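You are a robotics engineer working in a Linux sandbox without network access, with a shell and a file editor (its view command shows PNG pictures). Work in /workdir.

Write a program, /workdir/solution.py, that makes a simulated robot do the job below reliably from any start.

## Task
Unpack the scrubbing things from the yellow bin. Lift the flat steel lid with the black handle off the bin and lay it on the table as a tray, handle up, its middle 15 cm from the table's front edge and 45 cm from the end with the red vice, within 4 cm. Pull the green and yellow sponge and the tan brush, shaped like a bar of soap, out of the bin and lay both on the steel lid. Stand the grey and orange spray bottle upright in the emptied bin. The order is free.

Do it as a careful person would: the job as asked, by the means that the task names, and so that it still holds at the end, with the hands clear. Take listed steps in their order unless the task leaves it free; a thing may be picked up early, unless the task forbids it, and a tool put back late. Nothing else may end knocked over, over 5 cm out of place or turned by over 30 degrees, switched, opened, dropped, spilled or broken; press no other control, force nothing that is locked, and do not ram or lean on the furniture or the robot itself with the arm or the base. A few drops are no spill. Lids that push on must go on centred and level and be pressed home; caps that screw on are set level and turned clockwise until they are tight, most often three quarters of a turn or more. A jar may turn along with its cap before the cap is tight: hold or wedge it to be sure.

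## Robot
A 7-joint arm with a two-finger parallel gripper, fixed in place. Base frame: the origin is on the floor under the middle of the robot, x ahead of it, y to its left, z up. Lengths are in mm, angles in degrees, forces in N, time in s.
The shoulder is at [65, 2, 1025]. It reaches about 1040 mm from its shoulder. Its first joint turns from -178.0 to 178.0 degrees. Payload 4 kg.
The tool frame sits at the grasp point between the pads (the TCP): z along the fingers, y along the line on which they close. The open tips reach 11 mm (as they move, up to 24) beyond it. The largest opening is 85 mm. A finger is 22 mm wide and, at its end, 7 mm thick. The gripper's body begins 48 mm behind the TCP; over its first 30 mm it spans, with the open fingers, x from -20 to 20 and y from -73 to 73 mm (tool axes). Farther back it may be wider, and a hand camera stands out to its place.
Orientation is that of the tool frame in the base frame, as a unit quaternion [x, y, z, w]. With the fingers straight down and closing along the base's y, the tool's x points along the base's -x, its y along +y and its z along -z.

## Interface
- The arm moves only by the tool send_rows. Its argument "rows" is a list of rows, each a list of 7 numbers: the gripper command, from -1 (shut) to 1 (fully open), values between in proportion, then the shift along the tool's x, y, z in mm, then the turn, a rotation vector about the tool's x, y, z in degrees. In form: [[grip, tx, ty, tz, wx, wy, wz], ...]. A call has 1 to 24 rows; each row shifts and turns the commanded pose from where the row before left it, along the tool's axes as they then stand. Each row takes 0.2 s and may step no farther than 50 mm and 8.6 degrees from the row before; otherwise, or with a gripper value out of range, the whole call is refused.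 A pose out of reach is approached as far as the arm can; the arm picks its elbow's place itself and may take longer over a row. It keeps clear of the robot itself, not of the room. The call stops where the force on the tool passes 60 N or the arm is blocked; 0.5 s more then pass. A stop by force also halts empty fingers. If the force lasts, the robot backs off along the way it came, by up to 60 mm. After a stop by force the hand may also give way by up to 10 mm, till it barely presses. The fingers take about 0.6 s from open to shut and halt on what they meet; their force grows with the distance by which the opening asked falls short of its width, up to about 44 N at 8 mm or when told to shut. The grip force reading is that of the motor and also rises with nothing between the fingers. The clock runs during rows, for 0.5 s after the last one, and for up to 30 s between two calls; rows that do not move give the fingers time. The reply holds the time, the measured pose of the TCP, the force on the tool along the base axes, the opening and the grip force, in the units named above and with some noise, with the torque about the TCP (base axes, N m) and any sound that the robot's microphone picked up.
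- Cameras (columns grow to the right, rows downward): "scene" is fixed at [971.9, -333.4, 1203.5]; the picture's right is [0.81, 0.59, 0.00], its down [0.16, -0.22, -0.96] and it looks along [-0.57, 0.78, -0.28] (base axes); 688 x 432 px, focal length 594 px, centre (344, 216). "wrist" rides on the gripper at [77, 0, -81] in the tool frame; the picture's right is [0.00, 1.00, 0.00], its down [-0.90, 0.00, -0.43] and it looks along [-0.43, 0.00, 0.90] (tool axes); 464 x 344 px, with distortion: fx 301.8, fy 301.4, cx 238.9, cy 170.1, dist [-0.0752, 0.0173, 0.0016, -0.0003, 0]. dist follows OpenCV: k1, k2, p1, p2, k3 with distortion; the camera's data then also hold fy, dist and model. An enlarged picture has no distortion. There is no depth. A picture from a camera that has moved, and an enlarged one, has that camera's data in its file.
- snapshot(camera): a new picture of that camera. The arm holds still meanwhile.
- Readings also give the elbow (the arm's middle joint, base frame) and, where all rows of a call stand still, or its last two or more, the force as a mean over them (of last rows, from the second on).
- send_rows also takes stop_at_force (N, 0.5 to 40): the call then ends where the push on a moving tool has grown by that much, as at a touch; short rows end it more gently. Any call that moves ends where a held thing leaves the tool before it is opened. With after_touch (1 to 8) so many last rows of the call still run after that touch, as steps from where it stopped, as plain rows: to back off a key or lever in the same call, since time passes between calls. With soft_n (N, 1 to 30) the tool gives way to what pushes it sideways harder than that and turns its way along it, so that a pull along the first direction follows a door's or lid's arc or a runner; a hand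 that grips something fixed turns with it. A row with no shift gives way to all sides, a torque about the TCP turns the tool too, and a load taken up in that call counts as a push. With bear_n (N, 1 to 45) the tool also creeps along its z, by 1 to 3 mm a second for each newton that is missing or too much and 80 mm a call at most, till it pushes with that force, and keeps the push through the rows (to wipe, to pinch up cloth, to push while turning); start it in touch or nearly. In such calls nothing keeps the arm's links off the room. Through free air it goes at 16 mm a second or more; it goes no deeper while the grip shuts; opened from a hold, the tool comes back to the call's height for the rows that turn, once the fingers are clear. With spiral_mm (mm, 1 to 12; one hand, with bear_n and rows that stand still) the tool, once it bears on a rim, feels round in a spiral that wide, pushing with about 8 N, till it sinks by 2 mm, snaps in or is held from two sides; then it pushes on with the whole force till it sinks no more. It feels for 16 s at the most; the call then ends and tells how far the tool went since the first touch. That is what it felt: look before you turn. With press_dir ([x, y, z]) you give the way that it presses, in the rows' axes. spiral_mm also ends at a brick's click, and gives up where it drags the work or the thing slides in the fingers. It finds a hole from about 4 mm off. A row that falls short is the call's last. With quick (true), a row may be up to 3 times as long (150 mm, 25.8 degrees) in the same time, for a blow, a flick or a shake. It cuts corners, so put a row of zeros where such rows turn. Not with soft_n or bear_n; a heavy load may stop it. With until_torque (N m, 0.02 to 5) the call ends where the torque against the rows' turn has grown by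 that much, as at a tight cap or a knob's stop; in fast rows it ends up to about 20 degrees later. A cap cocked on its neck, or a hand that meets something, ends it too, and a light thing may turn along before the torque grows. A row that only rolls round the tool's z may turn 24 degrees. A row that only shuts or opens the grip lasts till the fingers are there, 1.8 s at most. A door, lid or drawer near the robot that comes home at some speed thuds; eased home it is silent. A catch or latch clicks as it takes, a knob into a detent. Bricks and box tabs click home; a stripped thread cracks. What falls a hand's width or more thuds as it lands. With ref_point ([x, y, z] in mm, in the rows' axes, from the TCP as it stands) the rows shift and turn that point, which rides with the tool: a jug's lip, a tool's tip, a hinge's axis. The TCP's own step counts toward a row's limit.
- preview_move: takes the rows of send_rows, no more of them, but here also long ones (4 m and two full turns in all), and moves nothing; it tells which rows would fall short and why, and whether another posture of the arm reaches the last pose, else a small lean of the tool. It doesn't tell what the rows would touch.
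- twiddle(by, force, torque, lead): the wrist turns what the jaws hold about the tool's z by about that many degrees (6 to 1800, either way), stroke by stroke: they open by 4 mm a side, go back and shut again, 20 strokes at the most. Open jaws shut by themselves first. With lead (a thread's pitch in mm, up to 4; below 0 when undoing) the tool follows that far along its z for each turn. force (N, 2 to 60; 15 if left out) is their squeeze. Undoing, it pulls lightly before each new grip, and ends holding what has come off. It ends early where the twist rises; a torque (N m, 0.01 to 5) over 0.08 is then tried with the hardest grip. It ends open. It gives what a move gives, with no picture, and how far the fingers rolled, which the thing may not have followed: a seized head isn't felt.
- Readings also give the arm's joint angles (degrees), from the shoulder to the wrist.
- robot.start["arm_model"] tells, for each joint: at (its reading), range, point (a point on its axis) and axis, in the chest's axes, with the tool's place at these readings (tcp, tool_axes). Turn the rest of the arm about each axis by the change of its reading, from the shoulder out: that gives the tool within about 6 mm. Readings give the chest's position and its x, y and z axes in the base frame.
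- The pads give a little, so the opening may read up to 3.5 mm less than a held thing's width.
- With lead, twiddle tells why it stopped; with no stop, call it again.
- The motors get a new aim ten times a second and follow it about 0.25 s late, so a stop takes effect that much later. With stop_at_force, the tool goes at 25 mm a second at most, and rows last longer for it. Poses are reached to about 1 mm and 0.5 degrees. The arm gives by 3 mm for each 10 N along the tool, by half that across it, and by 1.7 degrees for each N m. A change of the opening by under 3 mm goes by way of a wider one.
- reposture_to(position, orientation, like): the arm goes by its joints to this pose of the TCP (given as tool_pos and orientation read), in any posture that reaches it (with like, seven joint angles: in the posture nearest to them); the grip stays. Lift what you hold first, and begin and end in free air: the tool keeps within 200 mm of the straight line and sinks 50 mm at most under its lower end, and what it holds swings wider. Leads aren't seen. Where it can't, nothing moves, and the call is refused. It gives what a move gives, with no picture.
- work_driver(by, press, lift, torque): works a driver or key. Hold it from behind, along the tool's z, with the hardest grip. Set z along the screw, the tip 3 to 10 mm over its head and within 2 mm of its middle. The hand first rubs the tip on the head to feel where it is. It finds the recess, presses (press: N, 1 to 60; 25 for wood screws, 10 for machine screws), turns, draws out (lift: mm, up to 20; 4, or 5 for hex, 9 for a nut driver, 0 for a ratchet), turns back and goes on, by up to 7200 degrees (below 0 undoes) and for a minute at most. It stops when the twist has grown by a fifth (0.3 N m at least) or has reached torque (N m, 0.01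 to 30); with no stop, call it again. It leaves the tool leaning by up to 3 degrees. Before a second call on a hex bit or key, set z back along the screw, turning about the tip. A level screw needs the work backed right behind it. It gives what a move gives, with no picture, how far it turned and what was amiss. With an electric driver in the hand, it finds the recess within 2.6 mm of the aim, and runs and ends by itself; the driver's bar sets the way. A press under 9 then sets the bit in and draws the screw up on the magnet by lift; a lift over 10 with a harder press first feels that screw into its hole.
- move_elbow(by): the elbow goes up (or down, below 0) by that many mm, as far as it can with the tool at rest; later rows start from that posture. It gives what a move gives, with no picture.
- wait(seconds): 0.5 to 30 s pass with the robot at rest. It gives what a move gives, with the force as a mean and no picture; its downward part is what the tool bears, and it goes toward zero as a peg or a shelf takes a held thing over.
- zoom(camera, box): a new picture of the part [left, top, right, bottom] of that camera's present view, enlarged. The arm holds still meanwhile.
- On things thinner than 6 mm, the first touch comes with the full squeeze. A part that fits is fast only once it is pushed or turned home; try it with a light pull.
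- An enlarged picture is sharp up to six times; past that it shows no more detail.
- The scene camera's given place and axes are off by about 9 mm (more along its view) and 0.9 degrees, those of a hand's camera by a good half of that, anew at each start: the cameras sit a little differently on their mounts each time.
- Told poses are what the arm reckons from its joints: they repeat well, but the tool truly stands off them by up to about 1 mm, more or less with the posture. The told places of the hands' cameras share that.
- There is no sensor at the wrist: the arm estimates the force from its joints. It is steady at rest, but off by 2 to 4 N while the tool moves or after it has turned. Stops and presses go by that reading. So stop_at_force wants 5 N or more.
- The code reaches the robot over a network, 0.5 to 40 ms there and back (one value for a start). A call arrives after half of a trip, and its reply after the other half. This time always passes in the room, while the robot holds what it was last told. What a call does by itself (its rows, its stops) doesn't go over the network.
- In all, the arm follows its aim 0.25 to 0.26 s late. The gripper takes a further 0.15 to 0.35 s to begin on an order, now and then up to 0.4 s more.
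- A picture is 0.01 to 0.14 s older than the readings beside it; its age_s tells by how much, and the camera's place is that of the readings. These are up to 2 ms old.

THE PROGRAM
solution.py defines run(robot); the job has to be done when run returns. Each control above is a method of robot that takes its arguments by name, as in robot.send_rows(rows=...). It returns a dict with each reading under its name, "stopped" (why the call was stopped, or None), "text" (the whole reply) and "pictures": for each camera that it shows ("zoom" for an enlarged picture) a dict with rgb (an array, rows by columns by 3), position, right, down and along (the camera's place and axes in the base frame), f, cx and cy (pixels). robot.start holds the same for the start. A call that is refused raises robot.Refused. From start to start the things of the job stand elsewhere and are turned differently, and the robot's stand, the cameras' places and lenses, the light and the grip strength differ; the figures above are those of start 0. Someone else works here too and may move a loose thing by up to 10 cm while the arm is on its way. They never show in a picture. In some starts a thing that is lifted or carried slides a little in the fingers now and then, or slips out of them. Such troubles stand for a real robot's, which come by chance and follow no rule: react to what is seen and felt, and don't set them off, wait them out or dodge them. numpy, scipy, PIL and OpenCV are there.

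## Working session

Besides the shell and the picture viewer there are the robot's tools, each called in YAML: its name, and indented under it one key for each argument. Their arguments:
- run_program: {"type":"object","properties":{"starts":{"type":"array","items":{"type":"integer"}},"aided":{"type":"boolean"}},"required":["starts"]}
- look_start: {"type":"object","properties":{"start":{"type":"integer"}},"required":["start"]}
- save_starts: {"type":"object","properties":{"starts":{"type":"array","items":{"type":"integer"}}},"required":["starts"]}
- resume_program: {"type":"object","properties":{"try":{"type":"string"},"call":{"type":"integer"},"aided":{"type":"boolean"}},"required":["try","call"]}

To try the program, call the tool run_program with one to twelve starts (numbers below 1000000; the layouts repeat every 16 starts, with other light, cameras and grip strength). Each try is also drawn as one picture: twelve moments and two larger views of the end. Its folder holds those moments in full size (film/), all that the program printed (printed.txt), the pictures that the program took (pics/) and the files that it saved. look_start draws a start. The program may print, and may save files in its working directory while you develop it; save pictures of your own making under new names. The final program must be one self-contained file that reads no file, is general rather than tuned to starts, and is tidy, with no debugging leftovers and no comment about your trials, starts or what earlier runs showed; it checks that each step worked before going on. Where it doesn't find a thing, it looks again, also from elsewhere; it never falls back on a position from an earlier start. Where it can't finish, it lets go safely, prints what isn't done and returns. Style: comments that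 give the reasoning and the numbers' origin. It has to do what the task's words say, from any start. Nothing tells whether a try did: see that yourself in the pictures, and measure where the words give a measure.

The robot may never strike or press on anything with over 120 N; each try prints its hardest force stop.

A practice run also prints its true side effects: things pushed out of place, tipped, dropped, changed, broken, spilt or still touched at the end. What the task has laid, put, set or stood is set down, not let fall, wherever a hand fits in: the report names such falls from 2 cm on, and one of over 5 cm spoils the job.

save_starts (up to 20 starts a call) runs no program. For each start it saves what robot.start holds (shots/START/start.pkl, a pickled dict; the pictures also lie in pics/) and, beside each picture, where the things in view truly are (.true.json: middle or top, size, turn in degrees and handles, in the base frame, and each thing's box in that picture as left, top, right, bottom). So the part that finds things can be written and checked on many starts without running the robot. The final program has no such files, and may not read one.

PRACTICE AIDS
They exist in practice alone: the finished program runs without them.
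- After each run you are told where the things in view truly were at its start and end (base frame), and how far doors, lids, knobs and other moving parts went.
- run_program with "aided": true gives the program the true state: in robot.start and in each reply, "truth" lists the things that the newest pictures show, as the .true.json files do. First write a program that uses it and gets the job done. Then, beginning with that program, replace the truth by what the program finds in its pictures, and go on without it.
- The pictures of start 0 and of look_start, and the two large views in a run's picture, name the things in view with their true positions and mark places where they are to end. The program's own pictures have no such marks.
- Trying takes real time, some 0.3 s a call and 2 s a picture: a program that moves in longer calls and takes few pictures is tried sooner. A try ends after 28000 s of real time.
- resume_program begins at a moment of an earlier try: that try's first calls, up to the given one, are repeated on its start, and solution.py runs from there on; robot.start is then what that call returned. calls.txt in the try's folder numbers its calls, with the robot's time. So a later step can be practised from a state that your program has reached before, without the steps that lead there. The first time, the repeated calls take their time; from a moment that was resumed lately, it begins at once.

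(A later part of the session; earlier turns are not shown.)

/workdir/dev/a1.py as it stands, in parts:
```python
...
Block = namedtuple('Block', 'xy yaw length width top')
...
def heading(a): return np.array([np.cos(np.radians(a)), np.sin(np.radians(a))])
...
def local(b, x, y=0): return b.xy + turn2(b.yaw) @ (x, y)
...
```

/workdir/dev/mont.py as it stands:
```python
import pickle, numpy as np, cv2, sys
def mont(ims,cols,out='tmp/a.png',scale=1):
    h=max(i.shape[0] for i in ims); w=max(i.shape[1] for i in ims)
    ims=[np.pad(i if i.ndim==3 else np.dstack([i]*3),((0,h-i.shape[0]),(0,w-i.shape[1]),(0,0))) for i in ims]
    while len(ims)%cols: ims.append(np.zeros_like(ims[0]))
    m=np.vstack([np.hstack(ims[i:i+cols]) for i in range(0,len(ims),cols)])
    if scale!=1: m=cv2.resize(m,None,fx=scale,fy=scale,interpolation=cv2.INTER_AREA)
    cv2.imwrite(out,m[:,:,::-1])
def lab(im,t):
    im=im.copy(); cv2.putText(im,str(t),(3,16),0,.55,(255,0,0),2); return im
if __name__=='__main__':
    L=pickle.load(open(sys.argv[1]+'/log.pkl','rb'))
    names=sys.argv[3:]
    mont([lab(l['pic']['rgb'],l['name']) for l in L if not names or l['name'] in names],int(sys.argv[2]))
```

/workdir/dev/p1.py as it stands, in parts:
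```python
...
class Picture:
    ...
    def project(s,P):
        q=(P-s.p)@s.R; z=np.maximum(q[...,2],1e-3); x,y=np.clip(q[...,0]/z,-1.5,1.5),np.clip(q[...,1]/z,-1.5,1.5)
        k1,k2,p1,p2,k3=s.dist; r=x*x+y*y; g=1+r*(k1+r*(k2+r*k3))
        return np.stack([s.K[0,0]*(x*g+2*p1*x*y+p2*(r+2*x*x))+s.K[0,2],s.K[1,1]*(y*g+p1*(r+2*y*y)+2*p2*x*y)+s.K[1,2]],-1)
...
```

View /workdir/tmp/b.png

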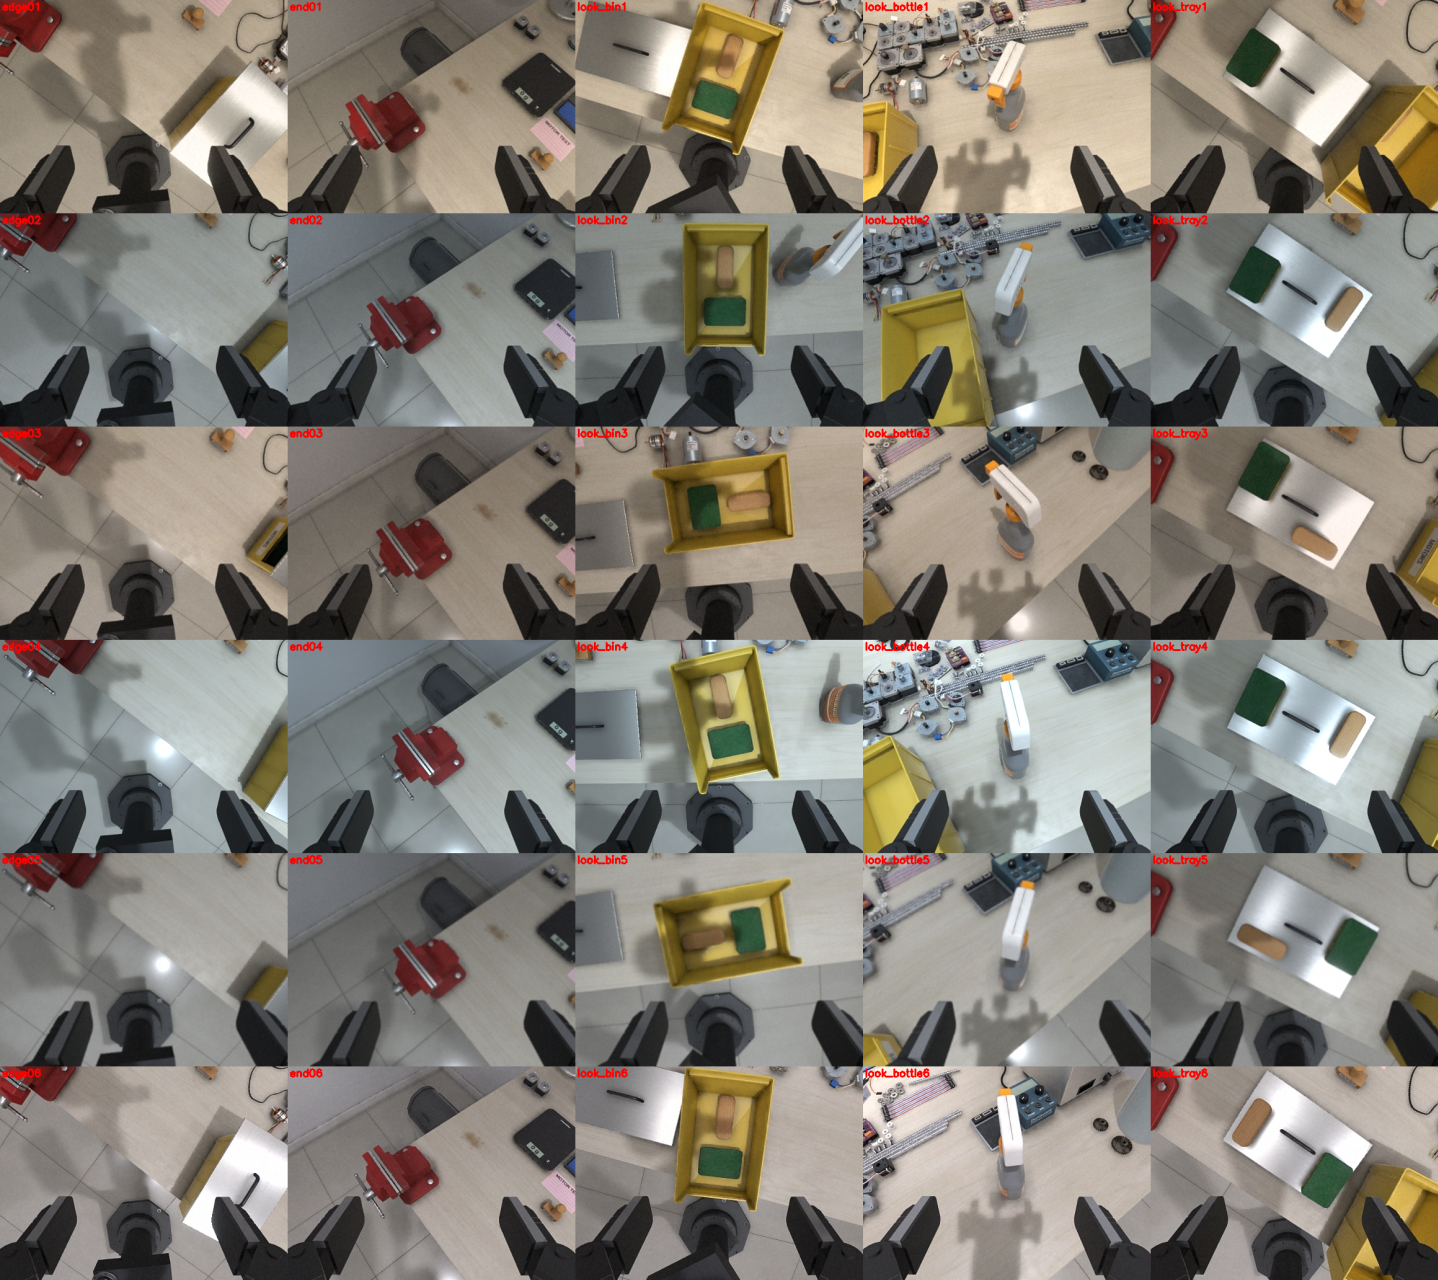

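```bash
cd /workdir; cat > tmp/col.py <<'EOF'
import sys; sys.path.insert(0,'/workdir/dev')
from p1 import *
ims=[]
for f in sorted(glob.glob('runs/00[78]_*/log.pkl')):
    L=pickle.load(open(f,'rb')); d={}
    for l in L: d.setdefault(l['name'],l)
    px=np.vstack([l['pic']['rgb'].reshape(-1,3) for l in L[:4]]).astype(float); px=px[(px.min(1)>50)&(px.max(1)<245)]
    g=1/np.median(px/px[:,1:2],0)
    def hsv(l,P):
        p=Picture(l['pic']); u=p.project(np.array(P,float)).round().astype(int)
        c=(p.rgb[u[1]-1:u[1]+2,u[0]-1:u[0]+2].reshape(-1,3).mean(0)*g).astype('f4')/255
        h=cv2.cvtColor(c.reshape(1,1,3),cv2.COLOR_RGB2HSV)[0,0]; return '%3d %.2f %.2f'%tuple(h)
    l=d['look_bin']; t=l['truth']; b=t['degreaser spray']; hb=heading(b['yaw']+180)
    c=Block(np.array(t['parts brush']['centre'][:2]),t['parts brush']['yaw'],0,0,0)
    v=d['end0']['truth'].get('vice jaw')
    print(f[5:15],g,'brush',hsv(l,[*c.xy,798]),'| sponge',hsv(l,[*t['sponge']['centre'][:2],796]),'| floor',hsv(l,[*local(c,0,38),764]),'| wall',hsv(l,[*local(c,50,70),840]),
      '| nozzle',hsv(d['look_bottle'],[*(b['centre'][:2]+42*hb),980]),'| head',hsv(d['look_bottle'],[*(b['centre'][:2]+5*heading(b['yaw']+90)),984]),'| vice',hsv(d['end0'],np.add(v['centre'],[70,70,-20])) if v else '')
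    for n in ('cal0','edge0','end0'):
        im=cv2.GaussianBlur((d[n]['pic']['rgb']*g).astype('f4'),(0,0),1.5)
        w=(im[...,0]-im[...,2])/(im.mean(2)+5)
        ims.append(np.clip(128+w*900,0,255).astype('u1'))
mont(ims[:18],6,'tmp/b.png',0.5)
EOF
python3 tmp/col.py
```

```text
007_start0 [1.03 1.   1.02] brush  30 0.51 0.41 | sponge 138 0.46 0.33 | floor  44 0.55 0.51 | wall  47 0.68 0.57 | nozzle  35 0.78 0.90 | head 223 0.06 0.86 | vice 358 0.65 0.44
008_start1 [0.92 1.   1.14] brush  31 0.47 0.50 | sponge 137 0.44 0.36 | floor  47 0.56 0.80 | wall  46 0.75 0.44 | nozzle  38 0.69 0.92 | head 220 0.09 0.97 | vice   1 0.63 0.33
008_start2 [1.04 1.   1.01] brush  31 0.42 0.58 | sponge 142 0.48 0.26 | floor  47 0.56 0.64 | wall  46 0.75 0.37 | nozzle  30 0.30 0.68 | head 223 0.06 0.83 | vice 359 0.62 0.37
008_start3 [0.93 1.   1.1 ] brush  32 0.39 0.62 | sponge 131 0.47 0.22 | floor  46 0.53 0.63 | wall  46 0.75 0.43 | nozzle  32 0.63 0.81 | head 224 0.08 0.76 | vice 358 0.61 0.31
008_start4 [1.06 1.   1.  ] brush  32 0.41 0.75 | sponge 140 0.46 0.39 | floor  45 0.40 0.90 | wall  45 0.75 0.48 | nozzle  35 0.76 1.06 | head   0 0.05 1.05 | vice 358 0.64 0.47
008_start5 [1.   1.   1.03] brush  31 0.49 0.44 | sponge 138 0.47 0.33 | floor  44 0.61 0.44 | wall  45 0.68 0.55 | nozzle 223 0.06 0.93 | head 223 0.06 0.96 | vice 358 0.64 0.40
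008_start6 [0.96 1.   1.03] brush  30 0.48 0.51 | sponge 140 0.46 0.32 | floor  47 0.54 0.73 | wall  47 0.71 0.45 | nozzle 219 0.07 0.83 | head 204 0.07 1.03 | vice 359 0.60 0.41
```

View /workdir/tmp/b.png

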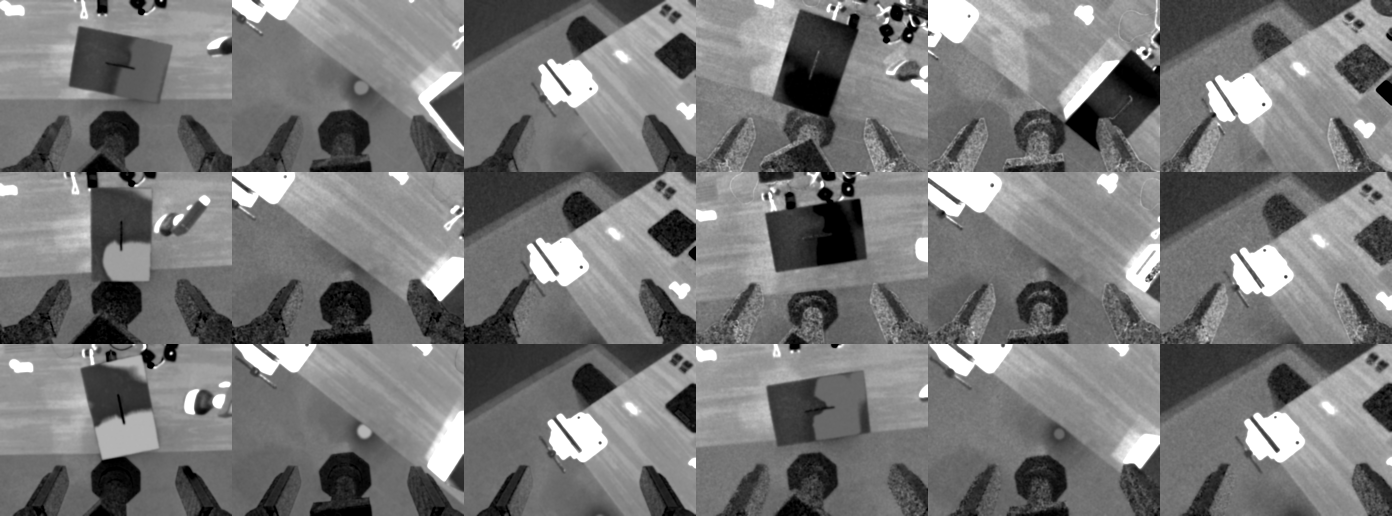

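```bash
cd /workdir; ls; ls dev tmp runs; cat dev/a1.py
```

```text
dev
pics
runs
shots
solution.py
start0
tmp
dev:
a1.py
base.py
e1.py
e2.py
e3.py
mont.py
p1.py

runs:
002_start1
003_start0
004_start0
005_start7
006_start0
007_start0
008_start1
008_start2
008_start3
008_start4
008_start5
008_start6
009_start1
010_start1

tmp:
a.png
b.png
col.py
g0.png
g1.png
g2.png
g3.png
r2.py
rect.py
import pickle
from collections import namedtuple
import numpy as np, cv2
from scipy.spatial.transform import Rotation

UP = np.array([0., 0., 1.])
Block = namedtuple('Block', 'xy yaw length width top')
Pose = namedtuple('Pose', 'p yaw lean')

def wrap(a): return (a + 180) % 360 - 180
def heading(a): return np.array([np.cos(np.radians(a)), np.sin(np.radians(a))])
def bearing(v): return np.degrees(np.arctan2(v[1], v[0]))
def turn2(a):
    c, s = heading(a)
    return np.array([[c, -s], [s, c]])
def tool_axes(yaw, lean):
    c, s = heading(yaw); cl, sl = heading(lean)
    return np.array([[c, s, 0], [s, -c, 0], [0, 0, -1.]]) @ np.array([[cl, 0, sl], [0, 1, 0], [-sl, 0, cl]])
def tip_reach(w): return 24 - 13 * (w / 85) ** 2.4
def polyline(corners, gap=5):
    c = np.array(corners, float)
    return np.vstack([np.linspace(a, b, int(np.linalg.norm(b - a) / gap) + 2) for a, b in zip(c, c[1:])])
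def hand_points(w):
    t, h = tip_reach(w), w / 2
    pts = []
    for s in (-1, 1):
        for x in (-11, 0, 11):
            pts += [(x, s * y, z) for y, z in polyline([(h, t), (h + 7, t), (h + 13, t - 20), (h + 13, t - 36)])]
        for x in (-18, 0, 18):
            pts += [(x, s * y, z) for y, z in polyline([(h + 13, t - 36), (h + 31, t - 42), (68, -78), (68, -88)])]
        for o, y in (([(38, -112), (66, -91), (90, -80), (99, -104)], 13), ([(-36, -82), (-56, -82), (-56, -122)], 18),
                     ([(38, -140), (76, -140), (76, -165)], 45)):
            pts += [(x, s * y, z) for x, z in polyline(o)]
    for z in range(-100, -320, -35):
        pts += [(*(heading(a) * (39 if z > -170 else 47)), z) for a in range(0, 360, 30)]
    return np.array(pts)
def gaps(points, b):
    q = np.abs((points[..., :2] - b.xy) @ turn2(b.yaw)) - (b.length / 2, b.width / 2)
    q = np.concatenate([q, points[..., 2:] - b.top], -1)
    return np.linalg.norm(np.maximum(q, 0), axis=-1) + np.minimum(q.max(-1), 0)
def clearance(points, blocks):
    return min([gaps(points, b).min() for b in blocks], default=1e3)
def local(b, x, y=0): return b.xy + turn2(b.yaw) @ (x, y)
def bin_walls(b):
    return [Block(local(b, 0, s * 73), b.yaw, 235, 4, b.top) for s in (-1, 1)] + \
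           [Block(local(b, 114, s * 68), b.yaw, 5, 14, b.top) for s in (-1, 1)] + \
           [Block(local(b, -109), b.yaw, 17, 150, b.top), Block(local(b, 114), b.yaw, 7, 150, b.top - 56)]
def footprint(b, z):
    l, w = b.length / 2, b.width / 2
    xy = polyline([(l, w), (l, -w), (-l, -w), (-l, w), (l, w)], 10) @ turn2(b.yaw).T + b.xy
    return np.c_[xy, np.full(len(xy), z)]

class Setback(Exception): pass

class Arm:
    def __init__(self, robot):
        self.robot, self.state, self.grip = robot, robot.start, 1.0
        self.shoulder = np.array([60., 0, 1025]); self.truth = {}; self.log = []; self.ncall = 0
        self.note(robot.start, 'start')
    def note(self, r, what):
        self.ncall += 1
        for t in r.get('truth') or []:
            old = self.truth.get(t['name']); self.truth[t['name']] = t
            if old and 'centre' in t and t['name'] in ('bath lid', 'sponge', 'parts brush', 'degreaser spray', 'parts bin'):
                if np.abs(np.subtract(old['centre'], t['centre'])).max() > 1 or old.get('tilt') != t.get('tilt'):
                    print('      truth', t['name'], old['centre'], '->', t['centre'], t.get('yaw'), t.get('tilt'))
    def send(self, rows, **k):
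        self.state = s = self.robot.send_rows(rows=[[float(x) for x in r] for r in rows], **k)
        print('  #%d t=%.1f' % (self.ncall, s['time_s']), s['tool_pos'], 'F', s['contact_force'], 'w', s['gripper_width'], s['finger_force'], s['joint angles'], s['stopped'] or '',
              [x for x in s if x not in ('stopped','text','time_s','tool_pos','orientation','contact_force','wrist_torque','gripper_width','finger_force','joint angles','elbow','joints allow a turn about the tool\'s z of','chest position','chest axes','truth','pictures')] or '')
        self.note(s, 'move')
        return s['stopped']
    @property
    def p(self): return np.array(self.state['tool_pos'], float)
    @property
    def axes(self): return Rotation.from_quat(self.state['orientation']).as_matrix()
    @property
    def pose(self):
        R = self.axes
        return Pose(self.p, bearing(R[:, 1]) + 90, np.degrees(np.arctan2(R[2, 0], -R[2, 2])))
    def azimuth(self, p): return bearing(p[:2] - self.shoulder[:2])
    def reaches(self, pose):
        z = tool_axes(pose.yaw, pose.lean)[:, 2]
        d = pose.p - 310 * z - self.shoulder
        span = np.linalg.norm(d)
        if not 300 < span < 722 or not -130 < wrap(pose.yaw - self.azimuth(pose.p)) < 150: return False
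        drop = np.arccos((span ** 2 + 314 ** 2 - 421 ** 2) / (2 * span * 314))
        rise = np.arcsin(d[2] / span) - drop
        fore = np.r_[heading(bearing(d)) * np.cos(rise), np.sin(rise)]
        return fore @ z > np.cos(np.radians(112))
    def between(self, a, b, shares):
        za, zb = self.azimuth(a.p), self.azimuth(b.p)
        turn = wrap(zb - za) + wrap(b.yaw - zb) - wrap(a.yaw - za)
        return [Pose(a.p + s * (b.p - a.p), a.yaw + s * turn, a.lean + s * (b.lean - a.lean)) for s in shares]
    def move(self, goal, speed=220, **guard):
        start = self.pose
        end = self.between(start, goal, [1])[0]
        turn = np.hypot(end.yaw - start.yaw, end.lean - start.lean)
        n = int(np.ceil(max(np.linalg.norm(goal.p - start.p) / (0.2 * speed), turn / min(8, speed / 22), 0.1)))
        steps = np.array([1.] * n if guard or n < 2 else [0.3, 0.7] + [1.] * (n - 1) + [0.7, 0.3])
        p, R, rows = self.p, self.axes, []
        for q in self.between(start, goal, np.cumsum(steps) / steps.sum()):
            Q = tool_axes(q.yaw, q.lean)
            rows.append([self.grip, *(R.T @ (q.p - p)), *Rotation.from_matrix(R.T @ Q).as_rotvec(degrees=True)])
            p, R = q.p, Q
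        for i in range(0, len(rows), 24):
            stopped = self.send(rows[i:i + 24], **guard)
            if stopped: return stopped
    def open_to(self, w):
        self.grip = float(np.clip(w / 42.5 - 1, -1, 1))
        self.send([[self.grip, 0, 0, 0, 0, 0, 0]] * 2)
    def picture(self, name, cam='wrist'):
        r = self.robot.snapshot(camera=cam); self.note(r, 'pic')
        self.log.append(dict(name=name, pic=r['pictures'][cam], last={k: v for k, v in self.state.items() if k not in ('pictures', 'truth')}, truth=dict(self.truth)))
        return r['pictures'][cam]

TABLE = 760
class Job:
    def __init__(self, robot):
        self.arm = Arm(robot); self.seen = {}; self.load = None
    def truth(self, name):
        t = self.arm.truth.get({'lid': 'bath lid', 'brush': 'parts brush', 'bottle': 'degreaser spray', 'bin': 'parts bin', 'sponge': 'sponge'}[name])
        if t is None and name == 'bin':
            l = self.truth('lid'); b = Block(local(l, 15), l.yaw, 235, 150, 885); self.seen[name] = b; return b
        xy = np.array(t['centre'][:2], float)
        if t.get('tilt', 0) > 8: print('TILTED', t); raise RuntimeError('tilted')
        if name == 'sponge':
            c = np.array(t['corners'])[:, :2]; e = max(c[1] - c[0], c[2] - c[1], key=np.linalg.norm)
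            b = Block(xy, bearing(e), 90, 60, t['top_z'])
        elif name == 'bin': b = Block(xy, t['yaw'] - 90, 235, 150, 885)
        elif name == 'bottle': b = Block(xy, t['yaw'] + 180, 99, 52, t['foot_top_z'][1])
        elif name == 'lid': b = Block(xy, t['yaw'], 262, 168, t['foot_top_z'][0] + 3)
        else: b = Block(xy, t['yaw'], 95, 36, t['foot_top_z'][1])
        self.seen[name] = b
        return b
    def obstacles(self, but=None):
        out = []
        for n, b in self.seen.items():
            if n == but: continue
            out += bin_walls(b) if n == 'bin' else [b]
            if n == 'lid': out.append(Block(b.xy, b.yaw, 86, 10, b.top + 28))
        return out
    def points(self, pose, hand):
        return pose.p + hand @ tool_axes(pose.yaw, pose.lean).T
    def pulled_in(self, pose, z):
        p = np.r_[pose.p[:2], max(z, pose.p[2])]
        for k in range(0, 300, 10):
            q = pose._replace(p=p - np.r_[k * heading(self.arm.azimuth(p)), 0])
            if self.arm.reaches(q): return q
        return pose._replace(p=p)
    def travel(self, goal, speed=220):
        arm = self.arm; start = arm.pose
        hand = hand_points(arm.state['gripper_width'])
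        if self.load is not None: hand = np.vstack([hand, self.load])
        blocks = self.obstacles()
        need = min(25, *(clearance(self.points(q, hand), blocks) - 2 for q in (start, goal)))
        routes = [[goal]]
        for z in max(start.p[2], goal.p[2]) + np.arange(0, 300, 30):
            a, b = self.pulled_in(start, z), self.pulled_in(goal, z)
            routes += [[a, b, goal], [a, self.pulled_in(a._replace(p=(a.p + b.p) / 2), z), b, goal]]
        for route in routes:
            way = [q for a, b in zip([start] + route, route) for q in arm.between(a, b, np.linspace(0, 1, 25))]
            if clearance(np.array([self.points(q, hand) for q in way]), blocks) >= need: break
        else: print('NO CLEAR ROUTE')
        for q in route:
            c = arm.pose
            if np.linalg.norm(q.p - c.p) > 3 or abs(wrap(q.yaw - c.yaw)) > 1 or abs(q.lean - c.lean) > 1:
                stopped = arm.move(q, speed)
                if stopped: raise Setback(stopped)
    def view(self, target, dist, rel=0, slant=0):
        target = np.array(target, float)
        for k in range(0, 60, 5):
            yaw = self.arm.azimuth(target) + rel * max(0, 1 - k / 40); lean = 18 + slant + k
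            R = tool_axes(yaw, lean)
            p = target - dist * R @ (-np.sin(np.radians(18)), 0, np.cos(np.radians(18))) - R @ (77, 0, -81)
            if self.arm.reaches(Pose(p, yaw, lean)): break
        return Pose(p, yaw, lean)
    def look(self, name, target, dist, rel=0, slant=0):
        self.travel(self.view(target, dist, rel, slant))
        if self.arm.grip < 1: self.arm.open_to(85)
        return self.arm.picture(name)
    def ranked(self, options, opening, blocks, rise, wanted=12):
        hand = hand_points(opening); out = []
        for cost, pose in options:
            if self.arm.reaches(pose) and self.arm.reaches(pose._replace(p=pose.p + rise * UP)):
                pts = self.points(pose, hand)
                gap = np.array([gaps(pts, b).min() for b in blocks])
                out.append((cost + (np.maximum(0, wanted - gap) ** 2).sum() / 4, gap.min(), pose))
        return sorted(out, key=lambda o: o[0])
    def grasp(self, name):
        b = self.seen[name]
        if name == 'lid':
            opts = [(abs(l) / 5, Pose(np.r_[b.xy - heading(b.yaw + s) * 7 * np.tan(np.radians(l)), b.top + 30], b.yaw + s, l)) for s in (0, 180) for l in range(-30, 31, 5)]
            return self.ranked(opts, 45, self.obstacles('lid'), 60), 45, 0, 25
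        if name == 'bottle':
            opts = [(abs(l) / 5 + abs(t), Pose(np.r_[local(b, -7), b.top - 13], b.yaw + s + t, l)) for s in (0, 180) for l in range(-45, 46, 5) for t in range(-30, 31, 10)]
            return self.ranked(opts, 70, self.obstacles('bottle'), 55), 70, 0, 55
        w = b.width + (10 if name == 'sponge' else 14)
        opts = [(abs(l) / 5 + abs(o) / 4 + (20 - d) * 1.5, Pose(np.r_[local(b, o), b.top + tip_reach(b.width) - d], b.yaw + s, l)) for s in (0, 180) for l in range(-20, 31, 5) for o in range(-20, 21, 5) for d in (14, 17, 20)]
        rise = (885 + 50 - (b.top - 2) if gaps(np.r_[b.xy, 0], self.seen['bin']) < 0 else 60)
        return self.ranked(opts, w, self.obstacles(name), rise), w, 45 if name == 'sponge' else 0, rise
    def places(self, name, grasp):
        b = self.seen[name]
        off = turn2(b.yaw).T @ (grasp.p[:2] - b.xy); out = []
        if name == 'lid':
            spots = [(abs(du) / 3 + (0 if a % 180 == 0 else 8), Block(self.goal + du * heading(self.along), self.along + a, 262, 168, TABLE + 3)) for a in range(0, 360, 90) for du in range(-20, 21, 5)]
            w, h = 45, 3
        elif name == 'bottle':
            c = self.seen['bin']
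            spots = [(abs(wrap(c.yaw + a - b.yaw)) / 40 + (0 if a % 90 == 0 else 3), Block(c.xy, c.yaw + a, 99, 52, TABLE + 4 + 225)) for a in range(0, 360, 30)]
            w, h = 70, 225
        else:
            c = self.seen['lid']; w, h = b.width + 16, 32 if name == 'sponge' else 34
            spots = []
            for a in range(0, 360, 90):
                for x in range(-90, 91, 10):
                    for y in range(-50, 51, 5):
                        s = Block(local(c, x, y), c.yaw + a, b.length, b.width, c.top + h)
                        inside = -gaps(footprint(s, -1e3), c).max()
                        if inside > 5: spots.append((max(0, 16 - inside) ** 2 / 4 + abs(wrap(s.yaw - b.yaw)) / 90, s))
        blocks = self.obstacles(name); opts = []; spot_of = {}
        for cost, s in spots:
            gap = clearance(footprint(s, s.top - h), [o for o in blocks if o.top > s.top - h + 1])
            if gap > 5:
                pose = Pose(np.r_[local(s, *off), grasp.p[2] + s.top - b.top], grasp.yaw + s.yaw - b.yaw, grasp.lean)
                opts.append((cost + max(0, 18 - gap) ** 2 / 4, pose)); spot_of[id(pose)] = s
        rise = 150 if name == 'bottle' else 50
        return [(c, g, p, spot_of[id(p)], w, rise) for c, g, p in self.ranked(opts, w, [o for o in blocks if name in ('lid','bottle') or o is not self.seen['lid']], rise) if g > 2]
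    def transfer(self, name):
        arm = self.arm
        for k in range(4):
            b = self.seen[name]
            grasps, w, shut, rise = self.grasp(name)
            for cost, gap, g in grasps:
                pl = self.places(name, g)
                if pl: break
            else: raise Setback('no plan')
            print(name, 'grasp', round(cost, 1), round(gap, 1), g, 'place', pl[0])
            self.travel(g._replace(p=g.p + max(rise, 55) * UP))
            arm.open_to(w)
            arm.picture('hover_' + name)
            n = self.truth(name)
            if name in ('sponge', 'brush'): self.truth('bin')
            if np.linalg.norm(n.xy - b.xy) < 3 and abs(wrap(2 * (n.yaw - b.yaw))) < 8: break
            print('MOVED', name)
        if arm.move(g, 100, stop_at_force=8):
            arm.move(g._replace(p=g.p + rise * UP)); raise Setback('touched')
        arm.open_to(shut); w0 = arm.state['gripper_width']
        self.load = (footprint(b, b.top - {'lid': 3, 'bottle': 225}.get(name, 33)) - arm.p) @ arm.axes
        del self.seen[name]
        try:
            stopped = arm.move(g._replace(p=g.p + rise * UP), 80)
            if stopped: raise Setback(stopped)
            arm.picture('held_' + name)
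            _, _, p, spot, w, rise = pl[0]
            self.travel(p._replace(p=p.p + rise * UP), 140)
            stopped = arm.move(p._replace(p=p.p + 20 * UP), 100)
            if stopped: raise Setback(stopped)
            stopped = arm.move(p._replace(p=p.p - 6 * UP), 20, stop_at_force=6)
            if arm.state['gripper_width'] < w0 - 1.5 and name != 'sponge': print('WIDTH CHANGED')
            print('set down off by', arm.p - p.p)
            arm.open_to(w)
            arm.move(arm.pose._replace(p=arm.p + (55 if name == 'bottle' else rise) * UP), 120)
        finally:
            self.load = None
            self.truth(name)
    def run(self):
        arm = self.arm
        lid = self.truth('lid'); self.truth('bottle'); self.truth('bin')
        arm.move(arm.pose._replace(p=np.r_[arm.p[:2], max(arm.p[2], 1130)]))
        c = np.r_[lid.xy, 888]
        self.look('cal0', c, 420)
        self.look('cal1', c, 380, 90, -20)
        self.look('cal2', c, 380, 0, 25)
        self.look('cal3', c, 380, -90, -20)
        b = self.truth('bottle')
        self.look('bottle0', np.r_[b.xy, 900], 400, 0, 25)
        self.look('edge0', np.r_[(-330 * heading(-45) + 520 * heading(45)), 760], 520)
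        self.look('end0', np.r_[(-730 * heading(-45) + 640 * heading(45)), 760], 650, 0, 30)
        self.along = -45
        if 'table front strip' in arm.truth: self.goal = np.array(arm.truth['table front strip']['top'][:2]) + (155 - 445, 622 - 304)
        elif 'vice jaw' in arm.truth: self.goal = np.array(arm.truth['vice jaw']['centre'][:2]) + (361, -148)
        else: print(arm.truth); raise RuntimeError('no ref')
        for name in ('lid', 'brush', 'sponge', 'bottle'):
            for k in range(3):
                try:
                    if name == 'lid':
                        b = self.truth('lid'); self.look('look_lid', np.r_[b.xy, b.top], 330)
                    elif name == 'bottle':
                        self.look('look_bin', np.r_[self.truth('bin').xy, 830], 380); self.truth('bin')
                        b = self.truth('bottle'); self.look('look_bottle', np.r_[b.xy, 930], 280, 0, 30)
                    else:
                        self.look('look_bin', np.r_[self.truth('bin').xy, 830], 380); self.truth('bin'); self.truth('sponge'); self.truth('brush'); self.truth('lid')
                    self.truth(name)
                    self.transfer(name)
                    if name in ('lid', 'sponge'):
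                        self.look('look_tray', np.r_[self.truth('lid').xy, 770], 380)
                    break
                except Setback as e:
                    print('SETBACK', name, e)
                    arm.picture('setback'); arm.picture('setback_scene', 'scene')
                    arm.move(self.pulled_in(arm.pose, 1000), 100)
        self.look('final', np.r_[self.truth('bin').xy, 900], 380, 0, 15)
        print('goal', self.goal)
        for n in ('lid', 'sponge', 'brush', 'bottle', 'bin'): print(n, self.truth(n))

def run(robot):
    import sys; sys.stdout = open('out.txt', 'w', buffering=1)
    np.set_printoptions(precision=1, suppress=True)
    job = Job(robot)
    try: job.run()
    except RuntimeError as e:
        print('gave up', e); job.arm.picture('gaveup', 'scene')
    finally: pickle.dump(job.arm.log, open('log.pkl', 'wb'))
```

```bash
cd /workdir; cat dev/p1.py; cat dev/mont.py; cat tmp/rect.py
```

```text
import pickle, glob, sys, itertools, time
import numpy as np, cv2
from scipy.optimize import least_squares
from scipy.spatial.transform import Rotation
sys.path.insert(0,'/workdir/dev')
from mont import mont, lab
from a1 import *
np.set_printoptions(precision=2,suppress=True,linewidth=200)
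class Picture:
    def __init__(s,c,fix=np.zeros(6)):
        s.rgb=c['rgb']; s.p0=np.array(c['position'],float); s.R0=np.array([c['right'],c['down'],c['along']],float).T
        s.K=np.array([[c['f'],0,c['cx']],[0,c.get('fy',c['f']),c['cy']],[0,0,1.]]); s.dist=np.array(c.get('dist',np.zeros(5)),float)
        s.mount(fix)
    def mount(s,fix):
        s.p=s.p0+s.R0@fix[:3]; s.R=s.R0@Rotation.from_rotvec(fix[3:],degrees=True).as_matrix()
    def project(s,P):
        q=(P-s.p)@s.R; z=np.maximum(q[...,2],1e-3); x,y=np.clip(q[...,0]/z,-1.5,1.5),np.clip(q[...,1]/z,-1.5,1.5)
        k1,k2,p1,p2,k3=s.dist; r=x*x+y*y; g=1+r*(k1+r*(k2+r*k3))
        return np.stack([s.K[0,0]*(x*g+2*p1*x*y+p2*(r+2*x*x))+s.K[0,2],s.K[1,1]*(y*g+p1*(r+2*y*y)+2*p2*x*y)+s.K[1,2]],-1)
    def sight(s,px):
        n=cv2.undistortPoints(np.array(px,float).reshape(-1,1,2),s.K,s.dist).reshape(-1,2)
        n=np.c_[n,np.ones(len(n))]; return n/np.linalg.norm(n,axis=1,keepdims=True)
def free_mask():
    m=np.full((344,464),255,'u1'); m[215:,:160]=0; m[215:,325:]=0; return m
def calibrate(pics):
    sift=cv2.SIFT_create(contrastThreshold=0.02); feats=[]
    for p in pics:
        g=cv2.cvtColor(p.rgb,cv2.COLOR_RGB2GRAY)
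        k,d=sift.detectAndCompute(g,free_mask())
        feats.append((p.sight(np.array([q.pt for q in k])-0.25),d))
    pairs=[]
    for i,j in itertools.combinations(range(len(pics)),2):
        m=[a for a,b in cv2.BFMatcher().knnMatch(feats[i][1],feats[j][1],k=2) if a.distance<0.75*b.distance]
        if m: pairs.append([i,j,feats[i][0][[a.queryIdx for a in m]],feats[j][0][[a.trainIdx for a in m]]])
    def miss(fix):
        for p in pics: p.mount(fix)
        out=[]
        for i,j,a,b in pairs:
            A,B=a@pics[i].R.T,b@pics[j].R.T; t=pics[j].p-pics[i].p
            na,nb=np.cross(t,A),np.cross(t,B)
            out.append(300*(na*B).sum(1)/np.sqrt((na**2).sum(1)+(nb**2).sum(1)))
        return np.concatenate(out)
    fix=np.zeros(6); sig=np.array([5,5,5,.5,.5,.5])
    for sc in (4,1.5,0.5):
        keep=np.abs(miss(fix))<4*sc
        r=least_squares(lambda f:np.r_[miss(f)[keep],f/sig*0.4],fix,loss='cauchy',f_scale=sc); fix=r.x
    e=miss(fix); cov=np.linalg.inv(r.jac.T@r.jac)*0.3**2
    return fix,(np.abs(e)<1).sum(),np.median(np.abs(e[np.abs(e)<1])),np.sqrt(np.diag(cov))
def edge_points(pic,P,N,reach):
    s=np.arange(-reach,reach+.1,0.5)
    T=np.cross(UP,N)
    Q=P[:,None,None]+s[None,:,None,None]*N[:,None,None]+np.array([-2,0,2])[None,None,:,None]*T[:,None,None]
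    px=pic.project(Q).astype('f4')
    v=cv2.remap(pic.rgb.astype('f4'),px.reshape(len(P),-1,2),None,cv2.INTER_LINEAR).reshape(len(P),len(s),3,3).mean(2)
    g=np.linalg.norm(v[:,4:]-v[:,:-4],axis=2); k=g.argmax(1)
    c=pic.project(P); ok=(c[:,0]>4)&(c[:,0]<459)&(c[:,1]>4)&(c[:,1]<339); ci=np.clip(c.astype(int),0,[463,343]); ok&=free_mask()[ci[:,1],ci[:,0]]>0
    ok&=(g.max(1)>8)&(k>0)&(k<g.shape[1]-1)
    return pic.project(P+s[k+2,None]*N)[ok],ok
def lid_model(x):
    a=np.arange(-125,126,6.); b=np.arange(-78,79,6.)
    P=np.vstack([np.c_[a,a*0+84],np.c_[a,a*0-84],np.c_[b*0+131,b],np.c_[b*0-131,b]])
    N=np.vstack([[(0,1)]*len(a),[(0,-1)]*len(a),[(1,0)]*len(b),[(-1,0)]*len(b)])
    R=turn2(x[3]); return np.c_[P@R.T+x[:2],np.full(len(P),x[2])],np.c_[N@R.T,np.zeros(len(N))]
def fit_lid(pics,x,fix,free):
    y=np.r_[x,fix]; sig=np.array([5,5,5,.5,.5,.5])
    for reach in (10,6,3):
        for p in pics: p.mount(y[4:])
        obs=[edge_points(p,*lid_model(y),reach) for p in pics]; obs=[(p.sight(o[0]),o[1]) for p,o in zip(pics,obs)]
        def res(v):
            v=np.r_[v,y[len(v):]]; P,N=lid_model(v); out=[]
            for p,(d,ok) in zip(pics,obs):
                p.mount(v[4:]); D=d@p.R.T; Q=p.p+D*((v[2]-p.p[2])/D[:,2])[:,None]
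                out.append(((Q-P[ok])*N[ok]).sum(1))
            return np.r_[np.concatenate(out),v[4:]/sig*free]
        r=least_squares(res,y[:10 if free else 4],loss='cauchy',f_scale=reach/6); y[:len(r.x)]=r.x
    return y,np.median(np.abs(r.fun))
if __name__=='__main__':
  for f in sorted(glob.glob('runs/00[78]_*/log.pkl')):
    L=pickle.load(open(f,'rb')); t=L[0]['truth']['bath lid']; x=np.array([*t['centre'][:2],888,t['yaw']])
    pics=[Picture(l['pic']) for l in L[:7]]
    t0=time.time(); fix,n,e,sd=calibrate(pics)
    print(f,'sift',fix,n,round(e,2),sd,round(time.time()-t0,1))
    y,e=fit_lid(pics[:4],x,fix,0); print('   lid err with sift',y[:4]-x,round(e,2))
    y,e=fit_lid(pics[:4],x,np.zeros(6),1); print('   lid err own cal  ',y[:4]-x,round(e,2),y[4:])
import pickle, numpy as np, cv2, sys
def mont(ims,cols,out='tmp/a.png',scale=1):
    h=max(i.shape[0] for i in ims); w=max(i.shape[1] for i in ims)
    ims=[np.pad(i if i.ndim==3 else np.dstack([i]*3),((0,h-i.shape[0]),(0,w-i.shape[1]),(0,0))) for i in ims]
    while len(ims)%cols: ims.append(np.zeros_like(ims[0]))
    m=np.vstack([np.hstack(ims[i:i+cols]) for i in range(0,len(ims),cols)])
    if scale!=1: m=cv2.resize(m,None,fx=scale,fy=scale,interpolation=cv2.INTER_AREA)
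    cv2.imwrite(out,m[:,:,::-1])
def lab(im,t):
    im=im.copy(); cv2.putText(im,str(t),(3,16),0,.55,(255,0,0),2); return im
if __name__=='__main__':
    L=pickle.load(open(sys.argv[1]+'/log.pkl','rb'))
    names=sys.argv[3:]
    mont([lab(l['pic']['rgb'],l['name']) for l in L if not names or l['name'] in names],int(sys.argv[2]))
import pickle, numpy as np, cv2, sys
sys.path.insert(0,'dev')
from mont import *
def rect(l,p,ex,ey,xr,yr,s=3,step=10):
    c=l['pic']
    a,z=np.meshgrid(np.arange(*xr,1/s),np.arange(yr[1],yr[0],-1/s))
    P=np.array(p)+a[...,None]*ex+z[...,None]*ey-c['position']
    w=P@c['along']; u=c['cx']+c['f']*(P@c['right'])/w; v=c['cy']+c['f']*(P@c['down'])/w
    im=cv2.remap(c['rgb'],u.astype('f4'),v.astype('f4'),cv2.INTER_CUBIC)
    o=im.copy()
    for k in range(xr[0],xr[1],step):
        x=int((k-xr[0])*s); cv2.line(o,(x,0),(x,2999),(255,0,0) if k==0 else (0,100,255),1)
    for k in range(yr[0],yr[1],step):
        y=int((yr[1]-k)*s); cv2.line(o,(0,y),(2999,y),(255,0,0) if k==0 else (0,100,255),1)
    im=cv2.addWeighted(im,.65,o,.35,0)
    for k in range(xr[0],xr[1],2*step): cv2.putText(im,str(k),(int((k-xr[0])*s)+1,10),0,.35,(255,0,0))
    for k in range(yr[0],yr[1],2*step): cv2.putText(im,str(k),(0,int((yr[1]-k)*s)-1),0,.35,(255,0,0))
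    return im
if __name__=='__main__':
    L=pickle.load(open('runs/005_start7/log.pkl','rb'))
    d={l['name']:l for l in L}
    t=np.radians(288); ex=np.array([np.cos(t),np.sin(t),0]); ey=np.cross([0,0,1],ex); ez=np.array([0,0,1.])
    mont([rect(d['botz'],[628,100,760],ex,ez,(-70,70),(-20,250)),np.vstack([rect(d['topz'],[628,100,980],ex,ey,(-70,70),(-60,60)),rect(d['topz2'],[628,100,980],ex,ey,(-70,70),(-60,60))]),d['side']['pic']['rgb']],3)
```

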